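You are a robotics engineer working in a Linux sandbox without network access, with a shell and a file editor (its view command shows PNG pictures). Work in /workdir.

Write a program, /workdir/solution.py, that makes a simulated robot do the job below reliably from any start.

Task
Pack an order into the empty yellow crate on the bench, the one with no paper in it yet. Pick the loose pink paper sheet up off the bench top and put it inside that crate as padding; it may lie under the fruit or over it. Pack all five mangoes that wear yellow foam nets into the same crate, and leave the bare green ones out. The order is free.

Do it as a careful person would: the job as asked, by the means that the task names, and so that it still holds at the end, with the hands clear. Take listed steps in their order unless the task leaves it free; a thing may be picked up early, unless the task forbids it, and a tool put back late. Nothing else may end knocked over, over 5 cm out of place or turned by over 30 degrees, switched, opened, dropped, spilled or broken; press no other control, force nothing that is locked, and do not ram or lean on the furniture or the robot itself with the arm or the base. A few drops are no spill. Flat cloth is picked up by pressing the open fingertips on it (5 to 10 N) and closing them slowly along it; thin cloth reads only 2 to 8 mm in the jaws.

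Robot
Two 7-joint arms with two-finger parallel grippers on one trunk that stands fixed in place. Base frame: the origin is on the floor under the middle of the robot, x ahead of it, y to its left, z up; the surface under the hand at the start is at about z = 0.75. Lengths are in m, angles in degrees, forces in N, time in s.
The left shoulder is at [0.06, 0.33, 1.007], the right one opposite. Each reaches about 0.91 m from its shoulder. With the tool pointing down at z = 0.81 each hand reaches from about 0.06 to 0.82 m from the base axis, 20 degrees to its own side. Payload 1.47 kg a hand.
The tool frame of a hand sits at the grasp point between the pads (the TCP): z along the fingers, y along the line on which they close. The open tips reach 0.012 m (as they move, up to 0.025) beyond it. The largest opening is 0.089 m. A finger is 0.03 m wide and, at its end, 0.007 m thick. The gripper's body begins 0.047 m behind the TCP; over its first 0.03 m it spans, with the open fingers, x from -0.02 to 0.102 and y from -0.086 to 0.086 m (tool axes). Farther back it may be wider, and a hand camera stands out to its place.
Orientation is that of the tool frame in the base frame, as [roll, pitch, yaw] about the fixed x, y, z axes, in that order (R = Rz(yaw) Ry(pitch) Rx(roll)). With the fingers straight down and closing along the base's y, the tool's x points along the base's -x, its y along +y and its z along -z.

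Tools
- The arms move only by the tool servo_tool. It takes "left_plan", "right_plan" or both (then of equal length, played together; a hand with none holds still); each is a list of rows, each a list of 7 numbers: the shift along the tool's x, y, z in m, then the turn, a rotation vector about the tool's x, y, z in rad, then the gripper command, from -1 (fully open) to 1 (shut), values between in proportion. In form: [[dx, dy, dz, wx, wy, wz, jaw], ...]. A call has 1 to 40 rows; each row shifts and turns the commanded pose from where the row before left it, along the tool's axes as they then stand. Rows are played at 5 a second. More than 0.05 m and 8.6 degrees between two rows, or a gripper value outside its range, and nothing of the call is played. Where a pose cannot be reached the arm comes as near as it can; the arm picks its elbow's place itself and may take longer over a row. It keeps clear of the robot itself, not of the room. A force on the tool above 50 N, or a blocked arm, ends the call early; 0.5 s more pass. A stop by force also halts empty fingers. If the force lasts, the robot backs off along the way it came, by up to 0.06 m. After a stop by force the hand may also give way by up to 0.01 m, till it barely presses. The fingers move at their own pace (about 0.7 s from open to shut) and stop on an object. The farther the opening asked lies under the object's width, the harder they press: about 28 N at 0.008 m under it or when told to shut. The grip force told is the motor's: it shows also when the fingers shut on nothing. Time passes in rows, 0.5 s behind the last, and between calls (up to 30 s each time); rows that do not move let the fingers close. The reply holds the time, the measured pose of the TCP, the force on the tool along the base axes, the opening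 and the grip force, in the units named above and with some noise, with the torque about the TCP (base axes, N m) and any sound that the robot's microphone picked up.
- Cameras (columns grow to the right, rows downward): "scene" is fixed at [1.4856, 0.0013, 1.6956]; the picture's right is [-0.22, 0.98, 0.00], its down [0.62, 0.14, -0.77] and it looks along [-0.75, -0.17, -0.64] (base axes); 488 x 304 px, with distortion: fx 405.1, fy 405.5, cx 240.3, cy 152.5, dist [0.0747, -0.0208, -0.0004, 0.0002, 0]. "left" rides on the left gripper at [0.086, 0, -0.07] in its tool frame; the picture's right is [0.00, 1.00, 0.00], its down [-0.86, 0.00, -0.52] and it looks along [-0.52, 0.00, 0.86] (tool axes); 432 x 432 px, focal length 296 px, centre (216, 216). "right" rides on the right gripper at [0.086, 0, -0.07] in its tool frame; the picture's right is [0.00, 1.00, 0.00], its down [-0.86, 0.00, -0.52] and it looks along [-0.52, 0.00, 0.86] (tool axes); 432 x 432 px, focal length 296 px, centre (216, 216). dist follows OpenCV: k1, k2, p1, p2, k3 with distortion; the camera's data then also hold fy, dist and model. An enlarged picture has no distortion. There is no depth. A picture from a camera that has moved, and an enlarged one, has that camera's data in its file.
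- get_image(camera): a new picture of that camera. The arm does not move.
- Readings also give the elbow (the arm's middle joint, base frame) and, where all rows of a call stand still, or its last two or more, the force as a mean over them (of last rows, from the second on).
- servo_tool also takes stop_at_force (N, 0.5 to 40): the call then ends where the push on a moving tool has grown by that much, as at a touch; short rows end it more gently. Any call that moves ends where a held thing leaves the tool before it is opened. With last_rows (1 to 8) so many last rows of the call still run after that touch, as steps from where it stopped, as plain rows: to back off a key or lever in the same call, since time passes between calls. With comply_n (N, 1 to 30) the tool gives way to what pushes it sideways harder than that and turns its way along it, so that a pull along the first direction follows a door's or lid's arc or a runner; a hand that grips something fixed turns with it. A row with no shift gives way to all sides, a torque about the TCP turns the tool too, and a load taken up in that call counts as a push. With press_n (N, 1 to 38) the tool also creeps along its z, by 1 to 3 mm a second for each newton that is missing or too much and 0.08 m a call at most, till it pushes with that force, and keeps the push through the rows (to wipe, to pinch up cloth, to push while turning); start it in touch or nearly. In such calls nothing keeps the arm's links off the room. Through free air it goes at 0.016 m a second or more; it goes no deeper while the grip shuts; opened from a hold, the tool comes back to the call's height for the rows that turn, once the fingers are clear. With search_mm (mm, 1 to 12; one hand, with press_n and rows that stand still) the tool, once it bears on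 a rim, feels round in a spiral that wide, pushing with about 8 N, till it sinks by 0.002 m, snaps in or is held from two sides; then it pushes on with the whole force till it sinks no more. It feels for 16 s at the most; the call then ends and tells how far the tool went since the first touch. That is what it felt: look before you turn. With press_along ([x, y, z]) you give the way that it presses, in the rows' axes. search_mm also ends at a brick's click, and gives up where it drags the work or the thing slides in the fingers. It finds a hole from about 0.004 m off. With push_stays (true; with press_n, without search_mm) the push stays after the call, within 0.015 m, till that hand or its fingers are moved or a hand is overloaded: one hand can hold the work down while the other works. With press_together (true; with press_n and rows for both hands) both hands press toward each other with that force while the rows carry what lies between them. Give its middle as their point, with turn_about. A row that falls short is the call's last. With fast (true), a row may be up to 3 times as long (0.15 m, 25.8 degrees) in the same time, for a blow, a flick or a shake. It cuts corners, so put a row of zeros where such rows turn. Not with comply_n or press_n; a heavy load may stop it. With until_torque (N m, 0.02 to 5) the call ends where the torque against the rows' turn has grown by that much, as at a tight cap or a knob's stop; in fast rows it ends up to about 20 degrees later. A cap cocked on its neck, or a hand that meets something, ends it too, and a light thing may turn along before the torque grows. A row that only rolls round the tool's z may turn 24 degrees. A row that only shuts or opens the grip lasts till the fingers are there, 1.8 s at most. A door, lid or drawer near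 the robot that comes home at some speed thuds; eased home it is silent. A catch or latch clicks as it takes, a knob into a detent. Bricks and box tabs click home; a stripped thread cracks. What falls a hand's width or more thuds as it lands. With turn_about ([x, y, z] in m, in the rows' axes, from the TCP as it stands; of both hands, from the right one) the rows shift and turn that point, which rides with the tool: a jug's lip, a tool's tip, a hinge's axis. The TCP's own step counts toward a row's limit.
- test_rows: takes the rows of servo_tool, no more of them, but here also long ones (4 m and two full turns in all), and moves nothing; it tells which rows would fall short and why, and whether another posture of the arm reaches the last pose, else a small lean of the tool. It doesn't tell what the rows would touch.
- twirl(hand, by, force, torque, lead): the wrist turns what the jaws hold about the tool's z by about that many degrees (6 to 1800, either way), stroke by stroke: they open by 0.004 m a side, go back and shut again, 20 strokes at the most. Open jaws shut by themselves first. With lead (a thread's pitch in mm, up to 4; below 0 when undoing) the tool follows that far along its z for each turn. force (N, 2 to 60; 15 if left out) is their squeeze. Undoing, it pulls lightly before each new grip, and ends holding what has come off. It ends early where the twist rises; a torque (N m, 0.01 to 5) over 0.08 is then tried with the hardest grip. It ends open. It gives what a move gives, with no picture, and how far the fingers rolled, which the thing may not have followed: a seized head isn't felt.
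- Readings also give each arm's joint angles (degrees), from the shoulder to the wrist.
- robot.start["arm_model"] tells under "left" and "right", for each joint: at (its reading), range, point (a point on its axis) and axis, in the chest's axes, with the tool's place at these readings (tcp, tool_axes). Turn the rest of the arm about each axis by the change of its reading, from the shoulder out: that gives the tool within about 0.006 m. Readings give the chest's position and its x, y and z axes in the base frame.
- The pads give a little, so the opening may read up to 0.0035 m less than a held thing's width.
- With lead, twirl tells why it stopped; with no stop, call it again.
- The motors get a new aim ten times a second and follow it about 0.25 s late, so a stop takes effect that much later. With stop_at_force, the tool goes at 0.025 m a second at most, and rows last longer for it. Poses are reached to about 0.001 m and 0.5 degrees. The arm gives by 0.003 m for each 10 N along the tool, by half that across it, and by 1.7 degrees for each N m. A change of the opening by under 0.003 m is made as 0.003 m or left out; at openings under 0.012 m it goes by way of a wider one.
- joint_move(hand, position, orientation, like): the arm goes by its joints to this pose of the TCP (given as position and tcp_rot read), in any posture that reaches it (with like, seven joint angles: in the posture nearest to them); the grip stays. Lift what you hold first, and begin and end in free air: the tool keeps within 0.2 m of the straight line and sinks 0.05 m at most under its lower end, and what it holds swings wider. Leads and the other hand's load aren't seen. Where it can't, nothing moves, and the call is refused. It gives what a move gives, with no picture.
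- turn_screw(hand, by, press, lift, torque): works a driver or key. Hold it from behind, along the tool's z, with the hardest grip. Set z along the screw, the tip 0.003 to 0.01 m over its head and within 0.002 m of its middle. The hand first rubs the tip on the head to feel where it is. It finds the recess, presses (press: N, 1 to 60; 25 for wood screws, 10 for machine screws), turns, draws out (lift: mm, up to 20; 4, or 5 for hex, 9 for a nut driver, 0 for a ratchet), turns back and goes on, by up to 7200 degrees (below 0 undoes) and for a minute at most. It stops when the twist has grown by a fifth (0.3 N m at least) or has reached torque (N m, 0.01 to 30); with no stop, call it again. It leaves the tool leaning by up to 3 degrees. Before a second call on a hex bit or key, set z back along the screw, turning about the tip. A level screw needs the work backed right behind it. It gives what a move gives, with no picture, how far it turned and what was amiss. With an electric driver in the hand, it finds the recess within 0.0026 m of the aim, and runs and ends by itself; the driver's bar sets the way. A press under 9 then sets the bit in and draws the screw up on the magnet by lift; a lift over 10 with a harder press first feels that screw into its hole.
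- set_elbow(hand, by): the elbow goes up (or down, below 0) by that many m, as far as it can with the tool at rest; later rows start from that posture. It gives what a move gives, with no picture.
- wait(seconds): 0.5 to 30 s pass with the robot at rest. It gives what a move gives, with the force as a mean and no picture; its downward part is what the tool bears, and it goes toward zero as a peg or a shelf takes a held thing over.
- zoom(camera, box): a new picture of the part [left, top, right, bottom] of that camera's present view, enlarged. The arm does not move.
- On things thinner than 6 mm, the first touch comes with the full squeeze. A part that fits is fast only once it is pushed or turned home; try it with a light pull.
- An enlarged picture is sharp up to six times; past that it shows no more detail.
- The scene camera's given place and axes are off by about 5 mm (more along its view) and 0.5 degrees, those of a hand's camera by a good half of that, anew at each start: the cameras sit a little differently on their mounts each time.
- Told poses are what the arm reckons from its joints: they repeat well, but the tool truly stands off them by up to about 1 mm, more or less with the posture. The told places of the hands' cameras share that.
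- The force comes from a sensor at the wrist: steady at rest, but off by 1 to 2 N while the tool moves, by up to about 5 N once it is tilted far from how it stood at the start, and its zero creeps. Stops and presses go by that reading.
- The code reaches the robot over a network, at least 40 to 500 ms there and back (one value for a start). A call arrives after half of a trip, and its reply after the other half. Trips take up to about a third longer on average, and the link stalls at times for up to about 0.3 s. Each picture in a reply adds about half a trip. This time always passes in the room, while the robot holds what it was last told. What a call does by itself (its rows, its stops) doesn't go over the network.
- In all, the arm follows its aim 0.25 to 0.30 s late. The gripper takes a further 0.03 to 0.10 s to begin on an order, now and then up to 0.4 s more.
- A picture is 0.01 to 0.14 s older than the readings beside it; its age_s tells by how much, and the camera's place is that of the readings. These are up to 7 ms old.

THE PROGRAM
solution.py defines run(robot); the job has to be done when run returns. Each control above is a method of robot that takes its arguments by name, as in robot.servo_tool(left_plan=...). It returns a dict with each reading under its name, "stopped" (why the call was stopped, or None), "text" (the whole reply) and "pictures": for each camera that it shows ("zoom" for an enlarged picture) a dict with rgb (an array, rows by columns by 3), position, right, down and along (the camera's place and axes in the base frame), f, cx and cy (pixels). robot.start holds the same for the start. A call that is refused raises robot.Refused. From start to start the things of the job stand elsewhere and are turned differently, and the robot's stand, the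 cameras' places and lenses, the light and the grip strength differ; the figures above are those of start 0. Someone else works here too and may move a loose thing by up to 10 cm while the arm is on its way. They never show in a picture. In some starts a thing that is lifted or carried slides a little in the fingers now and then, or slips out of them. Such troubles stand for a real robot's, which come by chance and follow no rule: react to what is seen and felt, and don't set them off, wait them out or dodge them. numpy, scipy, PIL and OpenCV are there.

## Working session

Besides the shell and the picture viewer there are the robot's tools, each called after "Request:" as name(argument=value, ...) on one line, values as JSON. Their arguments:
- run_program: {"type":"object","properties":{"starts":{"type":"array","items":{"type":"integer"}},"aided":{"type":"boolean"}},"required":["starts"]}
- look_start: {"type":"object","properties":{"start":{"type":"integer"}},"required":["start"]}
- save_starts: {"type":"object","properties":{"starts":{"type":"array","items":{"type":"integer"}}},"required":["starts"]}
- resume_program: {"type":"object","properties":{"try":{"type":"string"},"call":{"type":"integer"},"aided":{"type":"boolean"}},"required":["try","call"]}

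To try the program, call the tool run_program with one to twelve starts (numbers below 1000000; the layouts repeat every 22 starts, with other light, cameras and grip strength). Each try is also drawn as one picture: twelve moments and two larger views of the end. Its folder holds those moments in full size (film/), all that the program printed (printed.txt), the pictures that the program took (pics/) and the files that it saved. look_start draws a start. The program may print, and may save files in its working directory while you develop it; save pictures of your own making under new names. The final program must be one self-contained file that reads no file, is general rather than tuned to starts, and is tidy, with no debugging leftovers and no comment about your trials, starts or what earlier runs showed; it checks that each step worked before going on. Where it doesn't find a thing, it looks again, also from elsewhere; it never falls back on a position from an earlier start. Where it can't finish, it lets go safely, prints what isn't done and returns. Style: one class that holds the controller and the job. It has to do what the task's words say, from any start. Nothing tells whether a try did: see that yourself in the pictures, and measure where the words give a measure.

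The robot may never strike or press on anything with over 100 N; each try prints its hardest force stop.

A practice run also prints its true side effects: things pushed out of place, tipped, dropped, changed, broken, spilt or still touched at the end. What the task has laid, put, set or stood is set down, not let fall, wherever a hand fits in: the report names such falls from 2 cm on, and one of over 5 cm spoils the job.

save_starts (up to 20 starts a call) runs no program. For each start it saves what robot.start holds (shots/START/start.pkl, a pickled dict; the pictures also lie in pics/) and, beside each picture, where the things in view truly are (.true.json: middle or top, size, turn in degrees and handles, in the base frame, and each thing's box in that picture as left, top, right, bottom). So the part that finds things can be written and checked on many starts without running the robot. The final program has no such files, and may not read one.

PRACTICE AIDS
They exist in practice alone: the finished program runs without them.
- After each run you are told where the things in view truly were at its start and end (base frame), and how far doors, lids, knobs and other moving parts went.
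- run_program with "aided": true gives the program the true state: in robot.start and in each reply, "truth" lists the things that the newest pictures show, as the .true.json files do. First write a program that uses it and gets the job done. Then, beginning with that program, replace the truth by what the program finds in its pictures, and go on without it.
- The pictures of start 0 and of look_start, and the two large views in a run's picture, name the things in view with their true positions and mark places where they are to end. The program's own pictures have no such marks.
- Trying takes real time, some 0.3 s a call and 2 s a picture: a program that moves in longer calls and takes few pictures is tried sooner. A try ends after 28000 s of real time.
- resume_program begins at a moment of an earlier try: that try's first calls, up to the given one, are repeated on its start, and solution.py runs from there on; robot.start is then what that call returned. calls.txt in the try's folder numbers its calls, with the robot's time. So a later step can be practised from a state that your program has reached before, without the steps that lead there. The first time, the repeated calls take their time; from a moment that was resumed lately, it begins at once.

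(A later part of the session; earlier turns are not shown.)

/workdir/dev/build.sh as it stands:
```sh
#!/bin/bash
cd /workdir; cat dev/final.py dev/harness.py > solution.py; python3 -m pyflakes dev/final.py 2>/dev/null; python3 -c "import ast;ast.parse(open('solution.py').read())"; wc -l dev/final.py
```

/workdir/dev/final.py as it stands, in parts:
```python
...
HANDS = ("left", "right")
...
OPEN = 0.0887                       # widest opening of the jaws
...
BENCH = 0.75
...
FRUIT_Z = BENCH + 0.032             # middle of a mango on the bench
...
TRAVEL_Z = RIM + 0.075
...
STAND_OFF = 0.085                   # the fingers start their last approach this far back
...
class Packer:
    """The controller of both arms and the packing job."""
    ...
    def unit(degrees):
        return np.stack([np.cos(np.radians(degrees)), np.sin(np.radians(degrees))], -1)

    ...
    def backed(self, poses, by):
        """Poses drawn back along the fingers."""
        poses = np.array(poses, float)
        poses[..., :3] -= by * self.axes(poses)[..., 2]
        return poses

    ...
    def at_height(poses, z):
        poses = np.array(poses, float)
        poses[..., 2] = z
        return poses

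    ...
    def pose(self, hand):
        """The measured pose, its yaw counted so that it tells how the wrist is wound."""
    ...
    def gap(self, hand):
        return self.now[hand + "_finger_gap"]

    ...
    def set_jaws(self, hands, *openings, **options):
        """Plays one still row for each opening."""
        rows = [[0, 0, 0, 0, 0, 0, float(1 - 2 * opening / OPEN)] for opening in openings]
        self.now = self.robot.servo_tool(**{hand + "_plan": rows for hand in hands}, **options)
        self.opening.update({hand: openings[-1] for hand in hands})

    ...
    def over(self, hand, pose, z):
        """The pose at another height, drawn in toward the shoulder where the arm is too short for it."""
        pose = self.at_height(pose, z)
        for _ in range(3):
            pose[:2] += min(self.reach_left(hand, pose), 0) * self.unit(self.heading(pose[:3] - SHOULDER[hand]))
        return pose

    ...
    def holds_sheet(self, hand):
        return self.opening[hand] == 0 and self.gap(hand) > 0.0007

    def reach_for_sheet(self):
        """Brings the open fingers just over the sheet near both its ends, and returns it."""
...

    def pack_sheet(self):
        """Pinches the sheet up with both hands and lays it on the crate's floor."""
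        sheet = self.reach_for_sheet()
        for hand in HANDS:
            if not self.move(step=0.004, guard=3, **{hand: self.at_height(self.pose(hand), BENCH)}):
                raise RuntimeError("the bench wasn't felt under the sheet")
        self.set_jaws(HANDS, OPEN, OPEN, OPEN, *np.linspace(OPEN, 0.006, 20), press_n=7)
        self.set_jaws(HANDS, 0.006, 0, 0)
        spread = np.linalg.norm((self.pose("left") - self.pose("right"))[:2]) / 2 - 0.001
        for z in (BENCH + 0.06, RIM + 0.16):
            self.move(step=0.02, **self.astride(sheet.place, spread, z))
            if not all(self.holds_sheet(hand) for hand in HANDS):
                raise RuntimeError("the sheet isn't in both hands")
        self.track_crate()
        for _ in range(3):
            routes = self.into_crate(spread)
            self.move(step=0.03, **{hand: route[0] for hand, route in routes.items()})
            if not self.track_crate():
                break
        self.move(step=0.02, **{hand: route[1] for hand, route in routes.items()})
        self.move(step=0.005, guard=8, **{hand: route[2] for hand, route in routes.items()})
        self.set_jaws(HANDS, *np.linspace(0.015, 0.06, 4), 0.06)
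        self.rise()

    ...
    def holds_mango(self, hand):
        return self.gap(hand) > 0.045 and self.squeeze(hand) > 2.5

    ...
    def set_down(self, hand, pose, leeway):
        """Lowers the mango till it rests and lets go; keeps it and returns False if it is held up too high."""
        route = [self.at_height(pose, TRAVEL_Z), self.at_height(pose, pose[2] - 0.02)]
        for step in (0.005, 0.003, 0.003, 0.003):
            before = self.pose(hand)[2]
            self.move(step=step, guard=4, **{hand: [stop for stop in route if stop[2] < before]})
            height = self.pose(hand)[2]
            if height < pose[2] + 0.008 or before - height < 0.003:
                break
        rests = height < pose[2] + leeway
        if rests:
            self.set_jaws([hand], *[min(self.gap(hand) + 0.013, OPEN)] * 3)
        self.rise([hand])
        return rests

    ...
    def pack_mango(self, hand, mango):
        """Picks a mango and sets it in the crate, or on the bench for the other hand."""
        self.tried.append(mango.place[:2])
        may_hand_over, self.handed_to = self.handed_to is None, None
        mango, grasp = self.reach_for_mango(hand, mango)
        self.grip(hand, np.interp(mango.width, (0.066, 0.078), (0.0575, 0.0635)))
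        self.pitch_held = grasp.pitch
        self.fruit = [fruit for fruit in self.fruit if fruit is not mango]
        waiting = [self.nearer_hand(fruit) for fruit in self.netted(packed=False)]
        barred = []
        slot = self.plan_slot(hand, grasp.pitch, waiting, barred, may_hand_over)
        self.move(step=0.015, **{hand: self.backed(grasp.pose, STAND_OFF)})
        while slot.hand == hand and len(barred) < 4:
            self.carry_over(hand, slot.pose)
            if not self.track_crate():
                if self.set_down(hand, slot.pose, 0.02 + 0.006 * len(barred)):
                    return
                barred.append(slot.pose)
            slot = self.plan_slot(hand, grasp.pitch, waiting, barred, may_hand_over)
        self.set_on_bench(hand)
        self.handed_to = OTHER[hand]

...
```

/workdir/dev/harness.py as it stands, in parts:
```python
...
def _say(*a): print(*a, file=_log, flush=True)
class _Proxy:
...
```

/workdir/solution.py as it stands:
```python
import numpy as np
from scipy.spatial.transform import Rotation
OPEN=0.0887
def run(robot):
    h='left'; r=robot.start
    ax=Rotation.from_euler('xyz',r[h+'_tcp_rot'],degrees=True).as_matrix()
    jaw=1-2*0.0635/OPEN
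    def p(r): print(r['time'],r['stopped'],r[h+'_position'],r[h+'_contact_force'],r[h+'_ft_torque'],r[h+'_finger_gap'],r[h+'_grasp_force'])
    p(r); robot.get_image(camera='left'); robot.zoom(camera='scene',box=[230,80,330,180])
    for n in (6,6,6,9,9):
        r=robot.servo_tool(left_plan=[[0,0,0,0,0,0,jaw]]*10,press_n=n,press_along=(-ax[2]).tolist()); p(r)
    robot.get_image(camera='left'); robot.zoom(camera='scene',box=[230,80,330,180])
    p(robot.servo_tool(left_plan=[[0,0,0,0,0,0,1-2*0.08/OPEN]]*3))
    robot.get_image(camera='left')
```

View /workdir/dev/m.png

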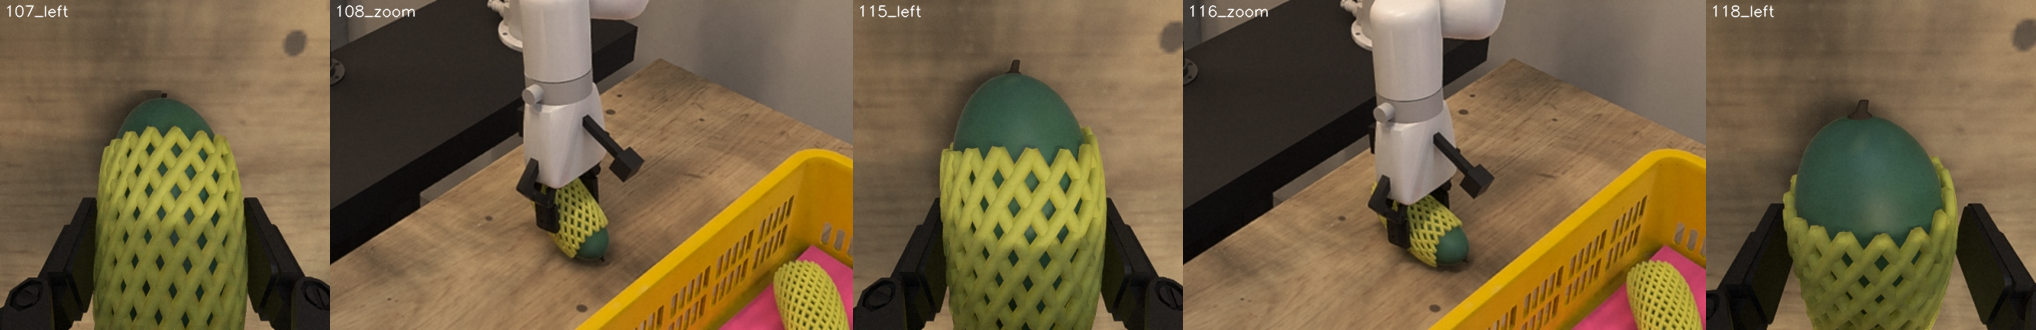

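```bash
cd /workdir; python3 - <<'E'
s=open('dev/final.py').read()
def rep(a,b,n=1):
    global s
    assert s.count(a)==n,(a,s.count(a))
    s=s.replace(a,b)
rep('''        """Lowers the mango till it rests and lets go; keeps it and returns False if it is held up too high."""
        route = [self.at_height(pose, TRAVEL_Z), self.at_height(pose, pose[2] - 0.02)]
        for step in (0.005, 0.003, 0.003, 0.003):
            before = self.pose(hand)[2]
            self.move(step=step, guard=4, **{hand: [stop for stop in route if stop[2] < before]})
            height = self.pose(hand)[2]
            if height < pose[2] + 0.008 or before - height < 0.003:
                break
        rests = height < pose[2] + leeway
''','''        """Lowers the mango till it rests and lets go; keeps it and returns False if it is held up too high.

        A few light pushes level a mango that has tilted in the fingers, and flatten the paper under it.
        """
        bottom = self.at_height(pose, pose[2] - 0.02)
        self.move(step=0.005, guard=4, **{hand: [self.at_height(pose, TRAVEL_Z), bottom]})
        above, before = self.pose(hand)[2] - pose[2], np.inf
        while 0.008 < above < min(0.07, before - 0.002):
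            self.move(step=0.003, guard=6.5, **{hand: bottom})
            above, before = self.pose(hand)[2] - pose[2], above
        rests = above < leeway
''')
rep('''        self.move(step=0.015, **{hand: self.backed(grasp.pose, STAND_OFF)})
        while slot''','''        self.move(step=0.015, **{hand: self.over(hand, grasp.pose, FRUIT_Z + STAND_OFF)})
        while slot''')
rep('''    def pack_sheet(self):
        """Pinches the sheet up with both hands and lays it on the crate's floor."""
        sheet = self.reach_for_sheet()
        for hand in HANDS:
            if not self.move(step=0.004, guard=3, **{hand: self.at_height(self.pose(hand), BENCH)}):
                raise RuntimeError("the bench wasn't felt under the sheet")
        self.set_jaws(HANDS, OPEN, OPEN, OPEN, *np.linspace(OPEN, 0.006, 20), press_n=7)
        self.set_jaws(HANDS, 0.006, 0, 0)
''','''    def pinch(self):
        """Presses the open fingertips of both hands on the sheet and closes them slowly along it."""
        for hand in HANDS:
            if not self.move(step=0.004, guard=3, **{hand: self.at_height(self.pose(hand), BENCH)}):
                raise RuntimeError("the bench wasn't felt under the sheet")
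        for _ in range(3):
            start = min(OPEN, *(self.gap(hand) for hand in HANDS))
            self.set_jaws(HANDS, start, start, start, *np.arange(start, 0.009, -0.0043), 0.006, press_n=7)
            if not self.now["stopped"]:
                break
        self.set_jaws(HANDS, 0.006, 0, 0)

    def pack_sheet(self):
        """Pinches the sheet up with both hands and lays it on the crate's floor."""
        sheet = self.reach_for_sheet()
        self.pinch()
''')
open('dev/final.py','w').write(s)
E
cat > dev/chaos.py <<'E'

# ======== chaos (dev only)
_st = {}
def _chaos(robot, k):
    rng = np.random.default_rng(int(robot.start['pictures']['scene']['rgb'].sum()) + SEED)
    mode = MODES[rng.integers(len(MODES))]; print('chaos', mode)
    mv = Packer.move
    cnt = dict(m=0, s=0); when = dict(m=set(rng.choice(22, 3, replace=False)), s=rng.integers(1, 4))
    def drop(self, hands):
        for h in hands:
            o = self.opening[h]; self.set_jaws([h], *[min(o + 0.025, OPEN)] * 4); self.set_jaws([h], o)
        print('  dropped', hands, self.pose(hands[0])[:3].round(2), 't', self.now['time']); _say('!! CHAOS drop', hands)
    def move(self, step=0.04, guard=None, **routes):
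        hs = list(routes); hit = None
        if not guard and 'mango' in mode and len(hs) == 1 and self.holds_mango(hs[0]):
            if cnt['m'] in when['m']: hit = hs
            cnt['m'] += 1
        if not guard and 'sheet' in mode and all(self.holds_sheet(h) for h in HANDS):
            if cnt['s'] == when['s']: hit = [HANDS[rng.integers(2)]] if 'sheet1' in mode else list(HANDS)
            cnt['s'] += 1
        if hit:
            f = rng.uniform(0.2, 0.9)
            mv(self, step, None, **{h: self.pose(h) + f * (np.reshape(routes[h], (-1, 6))[0] - self.pose(h)) for h in hs})
            drop(self, hit)
            raise RuntimeError('the hand fell short (chaos)')
        return mv(self, step, guard, **routes)
    Packer.move = move
    if 'belief' in mode:
        def off():
            a = rng.uniform(0, 360); return np.r_[rng.uniform(0.03, 0.1) * Packer.unit(a), rng.uniform(-25, 25)]
        pm = Packer.pack_mango; sg = Packer.sight; gp = Packer.grip
        def pack_mango(self, hand, mango):
            _st['stage'] = rng.integers(0, 5) if len(self.tried) < 7 else 9; _st['n'] = 0
            if _st['stage'] == 0: o = off(); mango.place = mango.place + o; print('  moved before hover', o.round(2))
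            return pm(self, hand, mango)
        def sight(self, hand, mango):
            now, ok = sg(self, hand, mango); _st['n'] += 1
            if _st['n'] == _st['stage'] and _st['stage'] < 3:
                o = off(); o[0] = abs(o[0]) * (now.place[0] < .45) ; o[1] = -abs(o[1]) * np.sign(now.place[1]); now.place = now.place + o; print('  moved after sight', _st['n'], o.round(2), 't', self.now['time'])
            return now, ok
        def grip(self, hand, opening):
            gp(self, hand, opening)
            if _st['stage'] == 3:
                _st['stage'] = 9; o = off() * [1, 1, .4]; self.crate = self.crate + o; self.crate_in_scene = self.crate_in_scene + o; print('  crate moved', o.round(2))
        Packer.pack_mango, Packer.sight, Packer.grip = pack_mango, sight, grip
def run(robot):
    p = _Proxy(robot); p.k = Packer(p); _chaos(robot, p.k); p.k.run()
E
sh dev/build.sh; cat dev/chaos.py >> solution.py; echo "MODES=['mango sheet1','mango sheet2','belief sheet1', 'belief sheet2']; SEED=0" >> solution.py
```

```text
939 dev/final.py
```

Request:
run_program(starts=[44,45,46,47,48,49,50,51])

```text
start 44: the program ran to its end; ended at 512 s after 255 calls; force stops 0; side effects: none; picture: runs/016_start44/film.png
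truly, at the start (base frame, m): pink paper sheet middle [0.44, -0.1, 0.751], its own corners [[0.286, 0.122, 0.75], [0.294, -0.328, 0.75], [0.594, -0.322, 0.75], [0.586, 0.127, 0.75]], 100% lying open; crate marked MEDIUM middle [0.8, -0.1, 0.825], turned -90.0 degrees; sleeved mango middle [0.337, 0.346, 0.782], turned -163.0 degrees; sleeved mango middle [0.442, 0.193, 0.781], turned -1.0 degrees; sleeved mango middle [0.594, 0.277, 0.782], turned -92.0 degrees; sleeved mango middle [0.548, -0.507, 0.782], turned -28.0 degrees; sleeved mango middle [0.58, -0.74, 0.779], turned 154.0 degrees
truly, at the end (base frame, m): pink paper sheet middle [0.77, -0.1, 0.773], its own corners [[0.645, 0.115, 0.758], [0.659, -0.33, 0.782], [0.937, -0.3, 0.767], [0.782, 0.082, 0.882]], 75% lying open; crate marked MEDIUM middle [0.793, -0.099, 0.825], turned -90.0 degrees; sleeved mango middle [0.73, -0.091, 0.795], turned -156.0 degrees; sleeved mango middle [0.737, 0.023, 0.789], turned -42.0 degrees; sleeved mango middle [0.863, -0.26, 0.79], turned -22.0 degrees; sleeved mango middle [0.873, -0.155, 0.79], turned 21.0 degrees; sleeved mango middle [0.741, -0.23, 0.79], turned -155.0 degrees
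truly, parts that move: fruit scale tare button slides from 0 (shut) to 2 (open) mm: -0 at the start, -0 to -0 on the way, -0 at the end
chaos belief sheet1
  dropped ['left'] [0.73 0.05 1.04] t 54.9
Trying again: the hand fell short (chaos).
  moved before hover [  0.03   0.04 -12.29]
  crate moved [ 0.03 -0.02  4.21]
  moved after sight 1 [ 0.07  0.06 16.91] t 192.1
  moved after sight 2 [  0.    -0.06 -20.71] t 252.9
Trying again: the mango slipped out of the fingers.
  crate moved [-0.04 -0.    0.15]
  crate moved [-0.1   0.03  1.08]
  moved before hover [ 0.05  0.01 14.42]
The order is packed.

start 45: the program ran to its end; ended at 368 s after 207 calls; force stops 0; side effects: none; picture: runs/016_start45/film.png
truly, at the start (base frame, m): pink paper sheet middle [0.44, -0.15, 0.751], its own corners [[0.286, 0.072, 0.75], [0.294, -0.378, 0.75], [0.594, -0.372, 0.75], [0.586, 0.077, 0.75]], 100% lying open; crate marked MEDIUM middle [0.8, -0.15, 0.825], turned -90.0 degrees; sleeved mango middle [0.397, 0.268, 0.782], turned 0.0 degrees; sleeved mango middle [0.389, 0.172, 0.781], turned 7.0 degrees; sleeved mango middle [0.766, 0.217, 0.782], turned -5.0 degrees; sleeved mango middle [0.288, -0.545, 0.782], turned -75.0 degrees; sleeved mango middle [0.54, -0.569, 0.779], turned 164.0 degrees
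truly, at the end (base frame, m): pink paper sheet middle [0.673, -0.14, 0.784], its own corners [[0.64, 0.08, 0.862], [0.62, -0.362, 0.853], [0.769, -0.371, 0.773], [0.794, 0.073, 0.802]], 58% lying open; crate marked MEDIUM middle [0.769, -0.151, 0.825], turned -90.0 degrees; sleeved mango middle [0.713, -0.056, 0.791], turned -42.0 degrees; sleeved mango middle [0.719, -0.203, 0.792], turned -4.0 degrees; sleeved mango middle [0.709, 0.033, 0.79], turned -36.0 degrees; sleeved mango middle [0.847, -0.137, 0.79], turned 23.0 degrees; sleeved mango middle [0.721, -0.3, 0.788], turned 158.0 degrees
truly, parts that move: spray bottle trigger turns from 0 (shut) to 20 (open) degrees: -0 at the start, -0 to -0 on the way, -0 at the end
chaos belief sheet1
  dropped ['right'] [ 0.68 -0.3   1.05] t 46.7
Trying again: the hand fell short (chaos).
  moved before hover [ -0.06  -0.03 -17.85]
  crate moved [ 0.07 -0.06 -4.42]
  moved after sight 2 [ 0.02  0.03 -4.15] t 163.0
  crate moved [-0.04 -0.06 -8.35]
  moved before hover [ 0.07  0.04 10.68]
  moved before hover [ 0.06  0.07 19.63]
The order is packed.

start 46: the program ran to its end; ended at 440 s after 223 calls; force stops 0; side effects: netted was dropped, not set down; sleeved mango was let fall 23 cm into its place; picture: runs/016_start46/film.png
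truly, at the start (base frame, m): pink paper sheet middle [0.44, -0.15, 0.751], its own corners [[0.286, 0.072, 0.75], [0.294, -0.378, 0.75], [0.594, -0.372, 0.75], [0.586, 0.077, 0.75]], 100% lying open; crate marked MEDIUM middle [0.8, -0.15, 0.825], turned -90.0 degrees; sleeved mango middle [0.465, 0.31, 0.782], turned 0.0 degrees; sleeved mango middle [0.412, 0.162, 0.781], turned 175.0 degrees; sleeved mango middle [0.814, 0.258, 0.782], turned 8.0 degrees; sleeved mango middle [0.353, -0.477, 0.782], turned -165.0 degrees; sleeved mango middle [0.46, -0.634, 0.779], turned -83.0 degrees
truly, at the end (base frame, m): pink paper sheet middle [0.77, -0.154, 0.768], its own corners [[0.673, 0.073, 0.782], [0.644, -0.362, 0.786], [0.867, -0.386, 0.776], [0.888, 0.052, 0.82]], 77% lying open; crate marked MEDIUM middle [0.801, -0.151, 0.825], turned -90.0 degrees; sleeved mango middle [0.807, -0.309, 0.791], turned -36.0 degrees; sleeved mango middle [0.683, -0.133, 0.79], turned 101.0 degrees; sleeved mango middle [0.774, -0.027, 0.792], turned -24.0 degrees; sleeved mango middle [0.866, -0.198, 0.79], turned -151.0 degrees; sleeved mango middle [0.817, -0.12, 0.788], turned 21.0 degrees
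truly, parts that move: spray bottle trigger turns from 0 (shut) to 20 (open) degrees: -0 at the start, -0 to -0 on the way, -0 at the end
chaos mango sheet1
  dropped ['right'] [ 0.76 -0.3   1.02] t 54.0
Trying again: the hand fell short (chaos).
  dropped ['left'] [0.54 0.11 1.02] t 208.8
Trying again: the hand fell short (chaos).
  dropped ['left'] [0.82 0.26 0.83] t 236.9
Trying again: the hand fell short (chaos).
  dropped ['left'] [ 0.72 -0.06  1.02] t 275.9
Trying again: the hand fell short (chaos).
The order is packed.

start 47: the program ran to its end; ended at 471 s after 229 calls; force stops 0; side effects: none; picture: runs/016_start47/film.png
truly, at the start (base frame, m): pink paper sheet middle [0.39, -0.1, 0.751], its own corners [[0.236, 0.122, 0.75], [0.244, -0.328, 0.75], [0.544, -0.322, 0.75], [0.536, 0.127, 0.75]], 100% lying open; crate marked MEDIUM middle [0.75, -0.1, 0.825], turned -90.0 degrees; sleeved mango middle [0.396, 0.334, 0.782], turned 68.0 degrees; sleeved mango middle [0.374, 0.187, 0.781], turned -5.0 degrees; sleeved mango middle [0.794, 0.323, 0.782], turned -161.0 degrees; sleeved mango middle [0.448, -0.449, 0.782], turned -24.0 degrees; sleeved mango middle [0.283, -0.645, 0.779], turned -1.0 degrees
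truly, at the end (base frame, m): pink paper sheet middle [0.756, -0.116, 0.771], its own corners [[0.617, 0.106, 0.759], [0.624, -0.336, 0.802], [0.876, -0.331, 0.835], [0.897, 0.107, 0.768]], 90% lying open; crate marked MEDIUM middle [0.75, -0.1, 0.825], turned -90.0 degrees; sleeved mango middle [0.67, 0.054, 0.79], turned -45.0 degrees; sleeved mango middle [0.681, -0.065, 0.789], turned -48.0 degrees; sleeved mango middle [0.8, 0.015, 0.793], turned 136.0 degrees; sleeved mango middle [0.803, -0.128, 0.792], turned 22.0 degrees; sleeved mango middle [0.759, -0.239, 0.788], turned 22.0 degrees
chaos mango sheet2
  dropped ['left', 'right'] [0.74 0.05 0.98] t 65.3
Trying again: the hand fell short (chaos).
  dropped ['left'] [0.79 0.32 0.93] t 221.1
Trying again: the hand fell short (chaos).
  dropped ['right'] [ 0.45 -0.45  0.82] t 312.3
Trying again: the hand fell short (chaos).
  dropped ['right'] [ 0.42 -0.44  0.93] t 405.0
Trying again: the hand fell short (chaos).
The order is packed.

start 48: the program ran to its end; ended at 598 s after 308 calls; force stops 0; side effects: none; picture: runs/016_start48/film.png
truly, at the start (base frame, m): pink paper sheet middle [0.44, -0.1, 0.751], its own corners [[0.286, 0.122, 0.75], [0.294, -0.328, 0.75], [0.594, -0.322, 0.75], [0.586, 0.127, 0.75]], 100% lying open; crate marked MEDIUM middle [0.8, -0.1, 0.825], turned -90.0 degrees; sleeved mango middle [0.383, 0.332, 0.782], turned 52.0 degrees; sleeved mango middle [0.387, 0.197, 0.781], turned 172.0 degrees; sleeved mango middle [0.732, 0.329, 0.782], turned -89.0 degrees; sleeved mango middle [0.524, -0.431, 0.782], turned 179.0 degrees; sleeved mango middle [0.344, -0.668, 0.779], turned 118.0 degrees
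truly, at the end (base frame, m): pink paper sheet middle [0.786, -0.117, 0.769], its own corners [[0.717, 0.125, 0.761], [0.645, -0.314, 0.769], [0.828, -0.319, 0.763], [0.953, 0.058, 0.792]], 72% lying open; crate marked MEDIUM middle [0.8, -0.1, 0.825], turned -90.0 degrees; sleeved mango middle [0.724, 0.037, 0.79], turned -50.0 degrees; sleeved mango middle [0.761, -0.094, 0.792], turned 136.0 degrees; sleeved mango middle [0.732, -0.223, 0.791], turned 24.0 degrees; sleeved mango middle [0.851, -0.265, 0.79], turned -147.0 degrees; sleeved mango middle [0.868, -0.162, 0.788], turned -160.0 degrees
truly, parts that move: spray bottle trigger turns from 0 (shut) to 20 (open) degrees: -0 at the start, -0 to -0 on the way, -0 at the end
chaos belief sheet2
  dropped ['left', 'right'] [0.44 0.05 0.97] t 55.2
Trying again: the hand fell short (chaos).
  moved after sight 2 [ 0.09 -0.02 19.76] t 154.4
Trying again: there is no mango between the fingers.
  moved after sight 2 [ 0.   -0.07 23.43] t 240.2
Trying again: there is no mango between the fingers.
  moved after sight 2 [ 0.08  0.02 11.07] t 276.5
  moved before hover [ 0.05  0.06 13.36]
  moved after sight 2 [ 0.04 -0.07  6.08] t 396.9
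  moved after sight 2 [ 0.   -0.08 -3.5 ] t 465.1
Trying again: there is no mango between the fingers.
The order is packed.

start 49: the program ran to its end; ended at 416 s after 226 calls; force stops 0; side effects: none; picture: runs/016_start49/film.png
truly, at the start (base frame, m): pink paper sheet middle [0.39, -0.1, 0.751], its own corners [[0.236, 0.122, 0.75], [0.244, -0.328, 0.75], [0.544, -0.322, 0.75], [0.536, 0.127, 0.75]], 100% lying open; crate marked MEDIUM middle [0.793, -0.123, 0.825], turned -89.0 degrees; sleeved mango middle [0.336, 0.338, 0.782], turned -146.0 degrees; sleeved mango middle [0.368, 0.198, 0.781], turned 0.0 degrees; sleeved mango middle [0.671, 0.247, 0.782], turned 96.0 degrees; sleeved mango middle [0.426, -0.534, 0.782], turned -87.0 degrees; sleeved mango middle [0.399, -0.747, 0.779], turned -102.0 degrees
truly, at the end (base frame, m): pink paper sheet middle [0.767, -0.119, 0.776], its own corners [[0.686, 0.112, 0.816], [0.64, -0.322, 0.823], [0.892, -0.354, 0.766], [0.832, 0.024, 0.89]], 81% lying open; crate marked MEDIUM middle [0.793, -0.123, 0.825], turned -89.0 degrees; sleeved mango middle [0.75, 0.036, 0.791], turned 136.0 degrees; sleeved mango middle [0.761, -0.075, 0.789], turned -51.0 degrees; sleeved mango middle [0.835, -0.244, 0.79], turned -158.0 degrees; sleeved mango middle [0.735, -0.174, 0.79], turned 2.0 degrees; sleeved mango middle [0.717, -0.273, 0.788], turned -46.0 degrees
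chaos belief sheet2
  dropped ['left', 'right'] [0.76 0.03 0.99] t 53.1
Trying again: the hand fell short (chaos).
  moved after sight 2 [ 0.04 -0.06  2.17] t 135.7
  crate moved [-0.07  0.01 -3.82]
  moved after sight 2 [0.05 0.01 6.49] t 361.5
The order is packed.

start 50: the program ran to its end; ended at 467 s after 252 calls; force stops 0; side effects: none; picture: runs/016_start50/film.png
truly, at the start (base frame, m): pink paper sheet middle [0.39, -0.1, 0.751], its own corners [[0.236, 0.122, 0.75], [0.244, -0.328, 0.75], [0.544, -0.322, 0.75], [0.536, 0.127, 0.75]], 100% lying open; crate marked MEDIUM middle [0.755, -0.086, 0.825], turned -92.0 degrees; sleeved mango middle [0.327, 0.345, 0.782], turned -98.0 degrees; sleeved mango middle [0.481, 0.325, 0.781], turned -65.0 degrees; sleeved mango middle [0.792, 0.298, 0.782], turned -127.0 degrees; sleeved mango middle [0.29, -0.479, 0.782], turned 176.0 degrees; sleeved mango middle [0.356, -0.604, 0.779], turned 18.0 degrees
truly, at the end (base frame, m): pink paper sheet middle [0.803, -0.062, 0.778], its own corners [[0.681, 0.139, 0.776], [0.759, -0.266, 0.809], [0.822, -0.231, 0.843], [0.816, 0.113, 0.858]], 53% lying open; crate marked MEDIUM middle [0.755, -0.086, 0.825], turned -92.0 degrees; sleeved mango middle [0.715, -0.066, 0.792], turned 122.0 degrees; sleeved mango middle [0.69, 0.057, 0.789], turned -52.0 degrees; sleeved mango middle [0.825, 0.038, 0.79], turned 158.0 degrees; sleeved mango middle [0.702, -0.179, 0.79], turned -161.0 degrees; sleeved mango middle [0.803, -0.209, 0.79], turned 20.0 degrees
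chaos mango sheet2
  dropped ['left', 'right'] [0.39 0.05 0.95] t 55.0
Trying again: the hand fell short (chaos).
  dropped ['left'] [0.33 0.34 0.85] t 206.3
Trying again: the hand fell short (chaos).
  dropped ['right'] [ 0.35 -0.6   0.82] t 330.8
Trying again: the hand fell short (chaos).
  dropped ['right'] [ 0.28 -0.48  0.84] t 359.6
Trying again: the hand fell short (chaos).
The order is packed.

start 51: the program ran to its end; ended at 415 s after 230 calls; force stops 0; side effects: none; picture: runs/016_start51/film.png
truly, at the start (base frame, m): pink paper sheet middle [0.39, -0.05, 0.751], its own corners [[0.236, 0.172, 0.75], [0.244, -0.278, 0.75], [0.544, -0.272, 0.75], [0.536, 0.177, 0.75]], 100% lying open; crate marked MEDIUM middle [0.75, -0.05, 0.825], turned -90.0 degrees; sleeved mango middle [0.322, 0.369, 0.782], turned -25.0 degrees; sleeved mango middle [0.365, 0.222, 0.781], turned 5.0 degrees; sleeved mango middle [0.597, 0.337, 0.782], turned 127.0 degrees; sleeved mango middle [0.563, -0.439, 0.782], turned 90.0 degrees; sleeved mango middle [0.369, -0.483, 0.779], turned -103.0 degrees
truly, at the end (base frame, m): pink paper sheet middle [0.726, -0.049, 0.769], its own corners [[0.601, 0.156, 0.801], [0.618, -0.255, 0.824], [0.875, -0.256, 0.784], [0.812, 0.18, 0.789]], 80% lying open; crate marked MEDIUM middle [0.75, -0.05, 0.825], turned -90.0 degrees; sleeved mango middle [0.687, 0.061, 0.791], turned -43.0 degrees; sleeved mango middle [0.814, 0.059, 0.789], turned -24.0 degrees; sleeved mango middle [0.688, -0.025, 0.791], turned 157.0 degrees; sleeved mango middle [0.689, -0.131, 0.792], turned -158.0 degrees; sleeved mango middle [0.796, -0.17, 0.788], turned -158.0 degrees
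truly, parts that move: spray bottle trigger turns from 0 (shut) to 20 (open) degrees: -0 at the start, -0 to -0 on the way, -0 at the end
chaos mango sheet2
  dropped ['left', 'right'] [0.73 0.1  0.99] t 56.1
Trying again: the hand fell short (chaos).
  dropped ['left'] [0.32 0.38 0.82] t 199.7
Trying again: the hand fell short (chaos).
Trying again: the left hand fell short (stopped in row 3 (left hand): the held thing left the tool; the commanded pose is now the measured one).
  dropped ['right'] [ 0.43 -0.41  1.02] t 232.2
Trying again: the hand fell short (chaos).
  dropped ['right'] [ 0.56 -0.43  0.93] t 262.1
Trying again: the hand fell short (chaos).
The order is packed.
```

```bash
cd /workdir && wc -l dev/final.py && sed -n 1,330p dev/final.py
```

```text
939 dev/final.py
"""Packs the pink paper sheet and the five netted mangoes into the empty yellow crate.

A pose is [x, y, z, yaw, lean_x, lean_y] in m and degrees: yaw is the side on which the hand's
camera stands, and the fingers lean from straight down toward (lean_x, lean_y).
A place on the bench is [x, y, heading].
"""
import functools
from types import SimpleNamespace

import cv2
import numpy as np
from scipy import ndimage, optimize
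from scipy.spatial.transform import Rotation

HANDS = ("left", "right")
OTHER = {"left": "right", "right": "left"}
SIDE = {"left": 1.0, "right": -1.0}
SHOULDER = {"left": np.array([0.06, 0.33, 1.007]), "right": np.array([0.06, -0.33, 1.007])}
OPEN = 0.0887                       # widest opening of the jaws
WALL_SIDE_LIMIT = 0.465             # the room's wall runs close by the left arm

BENCH = 0.75
RIM = BENCH + 0.15
FRUIT_Z = BENCH + 0.032             # middle of a mango on the bench
PACKED_Z = FRUIT_Z + 0.01           # and of one in the crate
TRAVEL_Z = RIM + 0.075
CARRY_Z = RIM + 0.125               # clears the rim even with a mango that hangs on end
STAND_OFF = 0.085                   # the fingers start their last approach this far back
CRATE_RIM = np.array([0.176, 0.256])    # half sizes, across and along
CRATE_FOOT = np.array([0.166, 0.246])
MANGO = np.array([0.075, 0.035])        # half length and half width
NET_GIVE = 0.005                    # a foam net may be brushed, a wall may not
ORDER = 5
PITCH = 10.0                        # usual lean of a grasp; leaning fingers reach farther
GRIP = 11.0                         # N: holds a mango without bruising it

PARK = {"left": np.array([0.51, 0.24, 1.25, 0, 26, 0]),
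        "right": np.array([0.45, -0.57, 1.25, 0, 22, 0])}
PARK_POSTURE = {"left": np.array([-8, -19, 16, 98, 1, 75, 9]), "right": np.array([0, -18, -22, 90, 0, 84, -25])}
LOOKOUTS = (("left", [0.38, 0.15, 1.25, 0, 15, 0]), ("right", [0.42, -0.15, 1.25, 0, 15, 0]),
            ("left", [0.62, 0.24, 1.25, 0, 40, 0]), ("right", [0.35, -0.72, 1.25, -30, 20, -10]),
            ("right", [0.58, -0.55, 1.25, 0, 38, 0]))

CELL = 0.0025                       # pictures are redrawn from above on this grid
GRID = np.stack(np.meshgrid(np.arange(0.1, 1.2, CELL), np.arange(-1.0, 0.6, CELL),
                            indexing="ij"), -1)


class Packer:
    """The controller of both arms and the packing job."""

    def __init__(self, robot):
        self.robot = robot
        self.now = robot.start
        self.opening = {hand: OPEN for hand in HANDS}
        self.cast = {}
        self.crate = None
        self.crate_in_scene = None
        self.views = []
        self.fruit = []
        self.sheet_packed = False
        self.handed_to = None
        self.pitch_held = PITCH
        self.tried = []

    # ---------------------------------------------------------------- geometry

    @staticmethod
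    def unit(degrees):
        return np.stack([np.cos(np.radians(degrees)), np.sin(np.radians(degrees))], -1)

    @staticmethod
    def heading(vector):
        return np.degrees(np.arctan2(vector[..., 1], vector[..., 0]))

    @staticmethod
    def wrap(degrees, period=360.0):
        return (degrees + period / 2) % period - period / 2

    def frame(self, place):
        """The two axes of a place, as rows."""
        return self.unit(place[2] + np.array([0.0, 90.0]))

    def local(self, place, points):
        return (points[..., :2] - place[:2]) @ self.frame(place).T

    def outside(self, place, half, points, corner=0.0):
        """How far points lie outside a rectangle with round corners (below 0: inside)."""
        over = np.abs(self.local(place, points)) - half + corner
        return np.linalg.norm(np.maximum(over, 0), axis=-1) + np.minimum(over.max(-1), 0) - corner

    @staticmethod
    def axes(poses):
        """The tool's axes, as columns, for one pose or many."""
        yaw, lean_x, lean_y = np.radians(np.asarray(poses, float)[..., 3:]).T
        lean = Rotation.from_rotvec(np.stack([lean_y, -lean_x, 0 * yaw], -1))
        turn = Rotation.from_rotvec(np.stack([0 * yaw, 0 * yaw, yaw], -1))
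        return (lean * turn).as_matrix() * [1, -1, -1]

    def backed(self, poses, by):
        """Poses drawn back along the fingers."""
        poses = np.array(poses, float)
        poses[..., :3] -= by * self.axes(poses)[..., 2]
        return poses

    @staticmethod
    def at_height(poses, z):
        poses = np.array(poses, float)
        poses[..., 2] = z
        return poses

    @staticmethod
    def between(start, goals, step=0.04):
        """Poses a row apart on straight lines through the goals; the last axis but one is the hand."""
        path = [np.asarray(start, float)]
        for goal in goals:
            change = goal - path[-1]
            rows = max(np.linalg.norm(change[..., :3], axis=-1).max() / step,
                       np.linalg.norm(change[..., 3:], axis=-1).max() / 7.5, 1)
            path += list(np.linspace(path[-1], goal, int(np.ceil(rows)) + 1)[1:])

    # ---------------------------------------------------------------- arms

    def pose(self, hand):
        """The measured pose, its yaw counted so that it tells how the wrist is wound."""
        position = np.array(self.now[hand + "_position"])
        axes = Rotation.from_euler("xyz", self.now[hand + "_tcp_rot"], degrees=True).as_matrix()
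        lean = np.degrees(np.arccos(np.clip(-axes[2, 2], -1, 1))) * self.unit(self.heading(axes[:, 2]))
        yaw = -self.heading(self.axes([0, 0, 0, 0, *lean]).T @ axes[:, 0])
        wound = self.heading(position - SHOULDER[hand]) + SIDE[hand] * self.now[hand + "_joint angles"][6]
        return np.array([*position, wound + self.wrap(yaw - wound), *lean])

    def gap(self, hand):
        return self.now[hand + "_finger_gap"]

    def squeeze(self, hand):
        return self.now[hand + "_grasp_force"]

    def move(self, step=0.04, guard=None, **routes):
        """Takes hands through their poses together. With a guard (N), returns whether they touched."""
        hands = list(routes)
        goals = np.stack([np.reshape(routes[hand], (-1, 6)) for hand in hands], 1)
        path = self.between([self.pose(hand) for hand in hands], goals, step)
        plans = {}
        for hand, poses in zip(hands, path.swapaxes(0, 1)):
            turn = Rotation.from_matrix(self.axes(poses))
            back = turn[:-1].inv()
            jaw = np.full(len(poses) - 1, 1 - 2 * self.opening[hand] / OPEN)
            plans[hand + "_plan"] = np.column_stack(
                [back.apply(np.diff(poses[:, :3], axis=0)), (back * turn[1:]).as_rotvec(), jaw])
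        options = {"stop_at_force": guard} if guard else {}
        for first in range(0, len(path) - 1, 40):
            part = {name: rows[first:first + 40].tolist() for name, rows in plans.items()}
            self.now = self.robot.servo_tool(**part, **options)
            if self.now["stopped"]:
                break
        if guard:
            return bool(self.now["stopped"])
        for hand, goal in zip(hands, goals[-1]):
            if np.linalg.norm(self.pose(hand)[:3] - goal[:3]) > 0.02:
                raise RuntimeError(f"the {hand} hand fell short ({self.now['stopped']})")
        return False

    def set_jaws(self, hands, *openings, **options):
        """Plays one still row for each opening."""
        rows = [[0, 0, 0, 0, 0, 0, float(1 - 2 * opening / OPEN)] for opening in openings]
        self.now = self.robot.servo_tool(**{hand + "_plan": rows for hand in hands}, **options)
        self.opening.update({hand: openings[-1] for hand in hands})

    def reach_left(self, hand, poses):
        """How much farther the arm could stretch at these poses (below 0: out of reach)."""
        fingers = self.axes(poses)[..., 2]
        wrist = poses[..., :3] - 0.247 * fingers - SHOULDER[hand]
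        along = (wrist * fingers).sum(-1)
        across = np.sqrt((wrist ** 2).sum(-1) - along ** 2) - 0.076
        stretch = np.hypot(along, across)
        return np.minimum(0.635 - stretch, stretch - 0.15)

    def linkage(self, hand, joints):
        """The tool's position and axes, and each joint's axis and point, at these joint angles."""
        model = self.robot.start["arm_model"][hand]
        turn, shift = np.array(self.now["chest axes"]).T, np.array(self.now["chest position"])
        axes, points = [], []
        for axis, point, angle in zip(np.array(model["axis"]), np.array(model["point"]),
                                      np.radians(joints - np.array(model["at"]))):
            axes.append(turn @ axis)
            points.append(turn @ point + shift)
            turn = turn @ cv2.Rodrigues(axis * angle)[0]
            shift = points[-1] - turn @ point
        return (turn @ model["tcp"] + shift, turn @ np.array(model["tool_axes"]).T,
                np.array(axes), np.array(points))

    def solve(self, hand, joints, pose, swing=0.0):
        """The least change of the joints that brings the tool to a nearby pose and swings the elbow a little."""
        wanted = self.axes(pose)
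        for share in (1, 0, 0):
            position, tool, axes, points = self.linkage(hand, joints)
            error = np.r_[pose[:3] - position, cv2.Rodrigues(wanted @ tool.T)[0].ravel()]
            jacobian = np.vstack([np.cross(axes, position - points).T, axes.T])
            idle = np.linalg.svd(jacobian)[2][-1]
            elbow = idle[:3] @ np.cross(axes[:3], points[3] - points[:3])
            idle *= np.sign(elbow @ np.cross(points[5] - points[1], points[3] - points[1]))
            joints = joints + share * swing * idle + np.degrees(
                jacobian.T @ np.linalg.solve(jacobian @ jacobian.T + 1e-4 * np.eye(6), error))
        return joints

    def elbow_extent(self, hand, joints):
        """How far the elbow's housing stands out toward the wall."""
        _, _, axes, points = self.linkage(hand, joints)
        return points[3, 1] + 0.11 * abs(axes[3, 1]) + 0.05 * np.hypot(axes[3, 0], axes[3, 2])

    def take_posture(self, hand, joints):
        self.now = self.robot.joint_move(hand=hand, position=self.now[hand + "_position"],
                                         orientation=self.now[hand + "_tcp_rot"], like=joints.tolist())

    def tuck_elbow(self, hand, route):
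        """Swings the elbow, with the tool at rest, so that on this route it stays up and off the wall."""
        start = self.pose(hand)
        path = self.between(start, np.reshape(route, (-1, 6)))
        postures = []
        for swing in (0, 20, -20, 40, -40, 60, -60, 80, -80):
            joints = np.array(self.now[hand + "_joint angles"], float)
            for _ in range(abs(swing) // 5):
                joints = self.solve(hand, joints, start, swing=5 * np.sign(swing))
            posture, fault = joints, 0.0
            for pose in path:
                joints = self.solve(hand, joints, pose)
                twist = 0.0005 * (abs(joints[2]) - 55)
                fault = max(fault, twist, self.elbow_extent(hand, joints) - WALL_SIDE_LIMIT)
            postures.append((fault + 1e-4 * abs(swing), swing, posture))
            if fault == 0:
                break
        _, swing, posture = min(postures, key=lambda entry: entry[0])
        if swing:
            self.take_posture(hand, posture)

    def travel(self, **routes):
        """A move through free air."""
        for hand, route in routes.items():
            self.tuck_elbow(hand, route)
        self.move(**routes)

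    def over(self, hand, pose, z):
        """The pose at another height, drawn in toward the shoulder where the arm is too short for it."""
        pose = self.at_height(pose, z)
        for _ in range(3):
            pose[:2] += min(self.reach_left(hand, pose), 0) * self.unit(self.heading(pose[:3] - SHOULDER[hand]))
        return pose

    def rise(self, hands=HANDS):
        """Lifts low hands above the crate's rim."""
        low = [hand for hand in hands if self.pose(hand)[2] < TRAVEL_Z - 0.02]
        if low:
            self.move(step=0.025, **{hand: self.over(hand, self.pose(hand), TRAVEL_Z) for hand in low})

    def park(self, hands=HANDS):
        """Takes hands out of the way, and their elbows back up."""
        away = [hand for hand in hands if np.abs(self.pose(hand) - PARK[hand])[:3].max() > 0.02]
        if away:
            self.travel(**{hand: PARK[hand] for hand in away})
        for hand in away:
            if np.abs(self.now[hand + "_joint angles"] - PARK_POSTURE[hand]).max() > 20:
                self.take_posture(hand, PARK_POSTURE[hand])

    # ---------------------------------------------------------------- seeing

    @staticmethod
    def hues(rgb):
        """Redness and blueness, both independent of brightness."""
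        red, green, blue = np.moveaxis(rgb + np.float32(1), -1, 0)
        return 2 * (red - green) / (red + green), blue / green

    def look(self, camera):
        """A new picture. A camera's colour cast is taken from its fullest view of the crate's yellow."""
        picture = dict(self.robot.get_image(camera=camera)["pictures"][camera], camera=camera)
        rgb = cv2.GaussianBlur(picture["rgb"], (0, 0), 1.5)
        red, blue = self.hues(rgb)
        yellow = (blue < 0.3) & (red > 0.1) & (red < 0.5) & (rgb[..., 1] > 50)
        if yellow.sum() > self.cast.get(camera, (1500, 0))[0]:
            purest = yellow & (blue <= np.median(blue[yellow]))
            self.cast[camera] = (yellow.sum(), np.median(red[purest]) - 0.28)
        return picture

    @staticmethod
    def project(picture, points):
        """The columns and rows at which points show in a picture."""
        rays = points - picture["position"]
        depth = np.maximum(rays @ picture["along"], 1e-3)
        x, y = (np.clip(rays @ picture[axis] / depth, -1.2, 1.2) for axis in ("right", "down"))
        k1, k2 = picture.get("dist", (0, 0))[:2]
        bulge = 1 + k1 * (x * x + y * y) + k2 * (x * x + y * y) ** 2
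        return (np.float32(picture["cx"] + picture["f"] * x * bulge),
                np.float32(picture["cy"] + picture.get("fy", picture["f"]) * y * bulge))

    def from_above(self, picture, z):
        """Redraws a picture as a map of the level z, and sorts its cells by colour."""
        eye, rgb = np.array(picture["position"]), picture["rgb"]
        columns, rows = self.project(picture, np.dstack([GRID, np.full(GRID.shape[:2], z)]))
        gripper = np.zeros(rgb.shape[:2], bool)
        if picture["camera"] != "scene":
            gripper = cv2.blur(rgb, (3, 3)).max(-1) < 55
            gripper[:230] = gripper[:, 135:297] = False
            gripper[378:] = True
        clear = np.uint8(~ndimage.binary_dilation(gripper, iterations=3))
        seen = cv2.remap(clear, columns, rows, cv2.INTER_NEAREST) > 0

        pixels_a_cell = CELL * picture["f"] / max(eye[2] - z, 0.1)
        smooth = cv2.GaussianBlur(np.float32(rgb), (0, 0), max(pixels_a_cell / 2, 0.5))
        flat = cv2.remap(smooth, columns, rows, cv2.INTER_LINEAR, borderMode=cv2.BORDER_REPLICATE)
        flat = cv2.GaussianBlur(flat, (0, 0), 1.0)
        red, blue = self.hues(flat)
        red -= self.cast.get(picture["camera"], (0, 0))[1]
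        return SimpleNamespace(
            eye=eye, seen=seen, mesh=blue - red > 0.19,
            net=seen & (red < 0.16) & (blue < 0.58) & (blue > 0.2),
            green=seen & (red < -0.1) & (blue >= 0.58) & (blue < 1.1),
            yellow=seen & (red >= 0.16) & (red < 0.6) & (blue < 0.42),
            wood=seen & (red > 0.08) & (red < 0.4) & (blue > 0.55) & (blue < 0.9) & (flat[..., 0] > 70),
            pink=seen & (red > 0.65) & (blue > 1.0))

    @staticmethod
    def cleaned(mask, close, drop):
        """Fills gaps narrower than close, then drops specks narrower than drop (m)."""
        mask = np.uint8(mask)
        for operation, width in ((cv2.MORPH_CLOSE, close), (cv2.MORPH_OPEN, drop)):
            disc = cv2.getStructuringElement(cv2.MORPH_ELLIPSE, (int(width / CELL) | 1,) * 2)
            mask = cv2.morphologyEx(mask, operation, disc)
        return mask > 0
```

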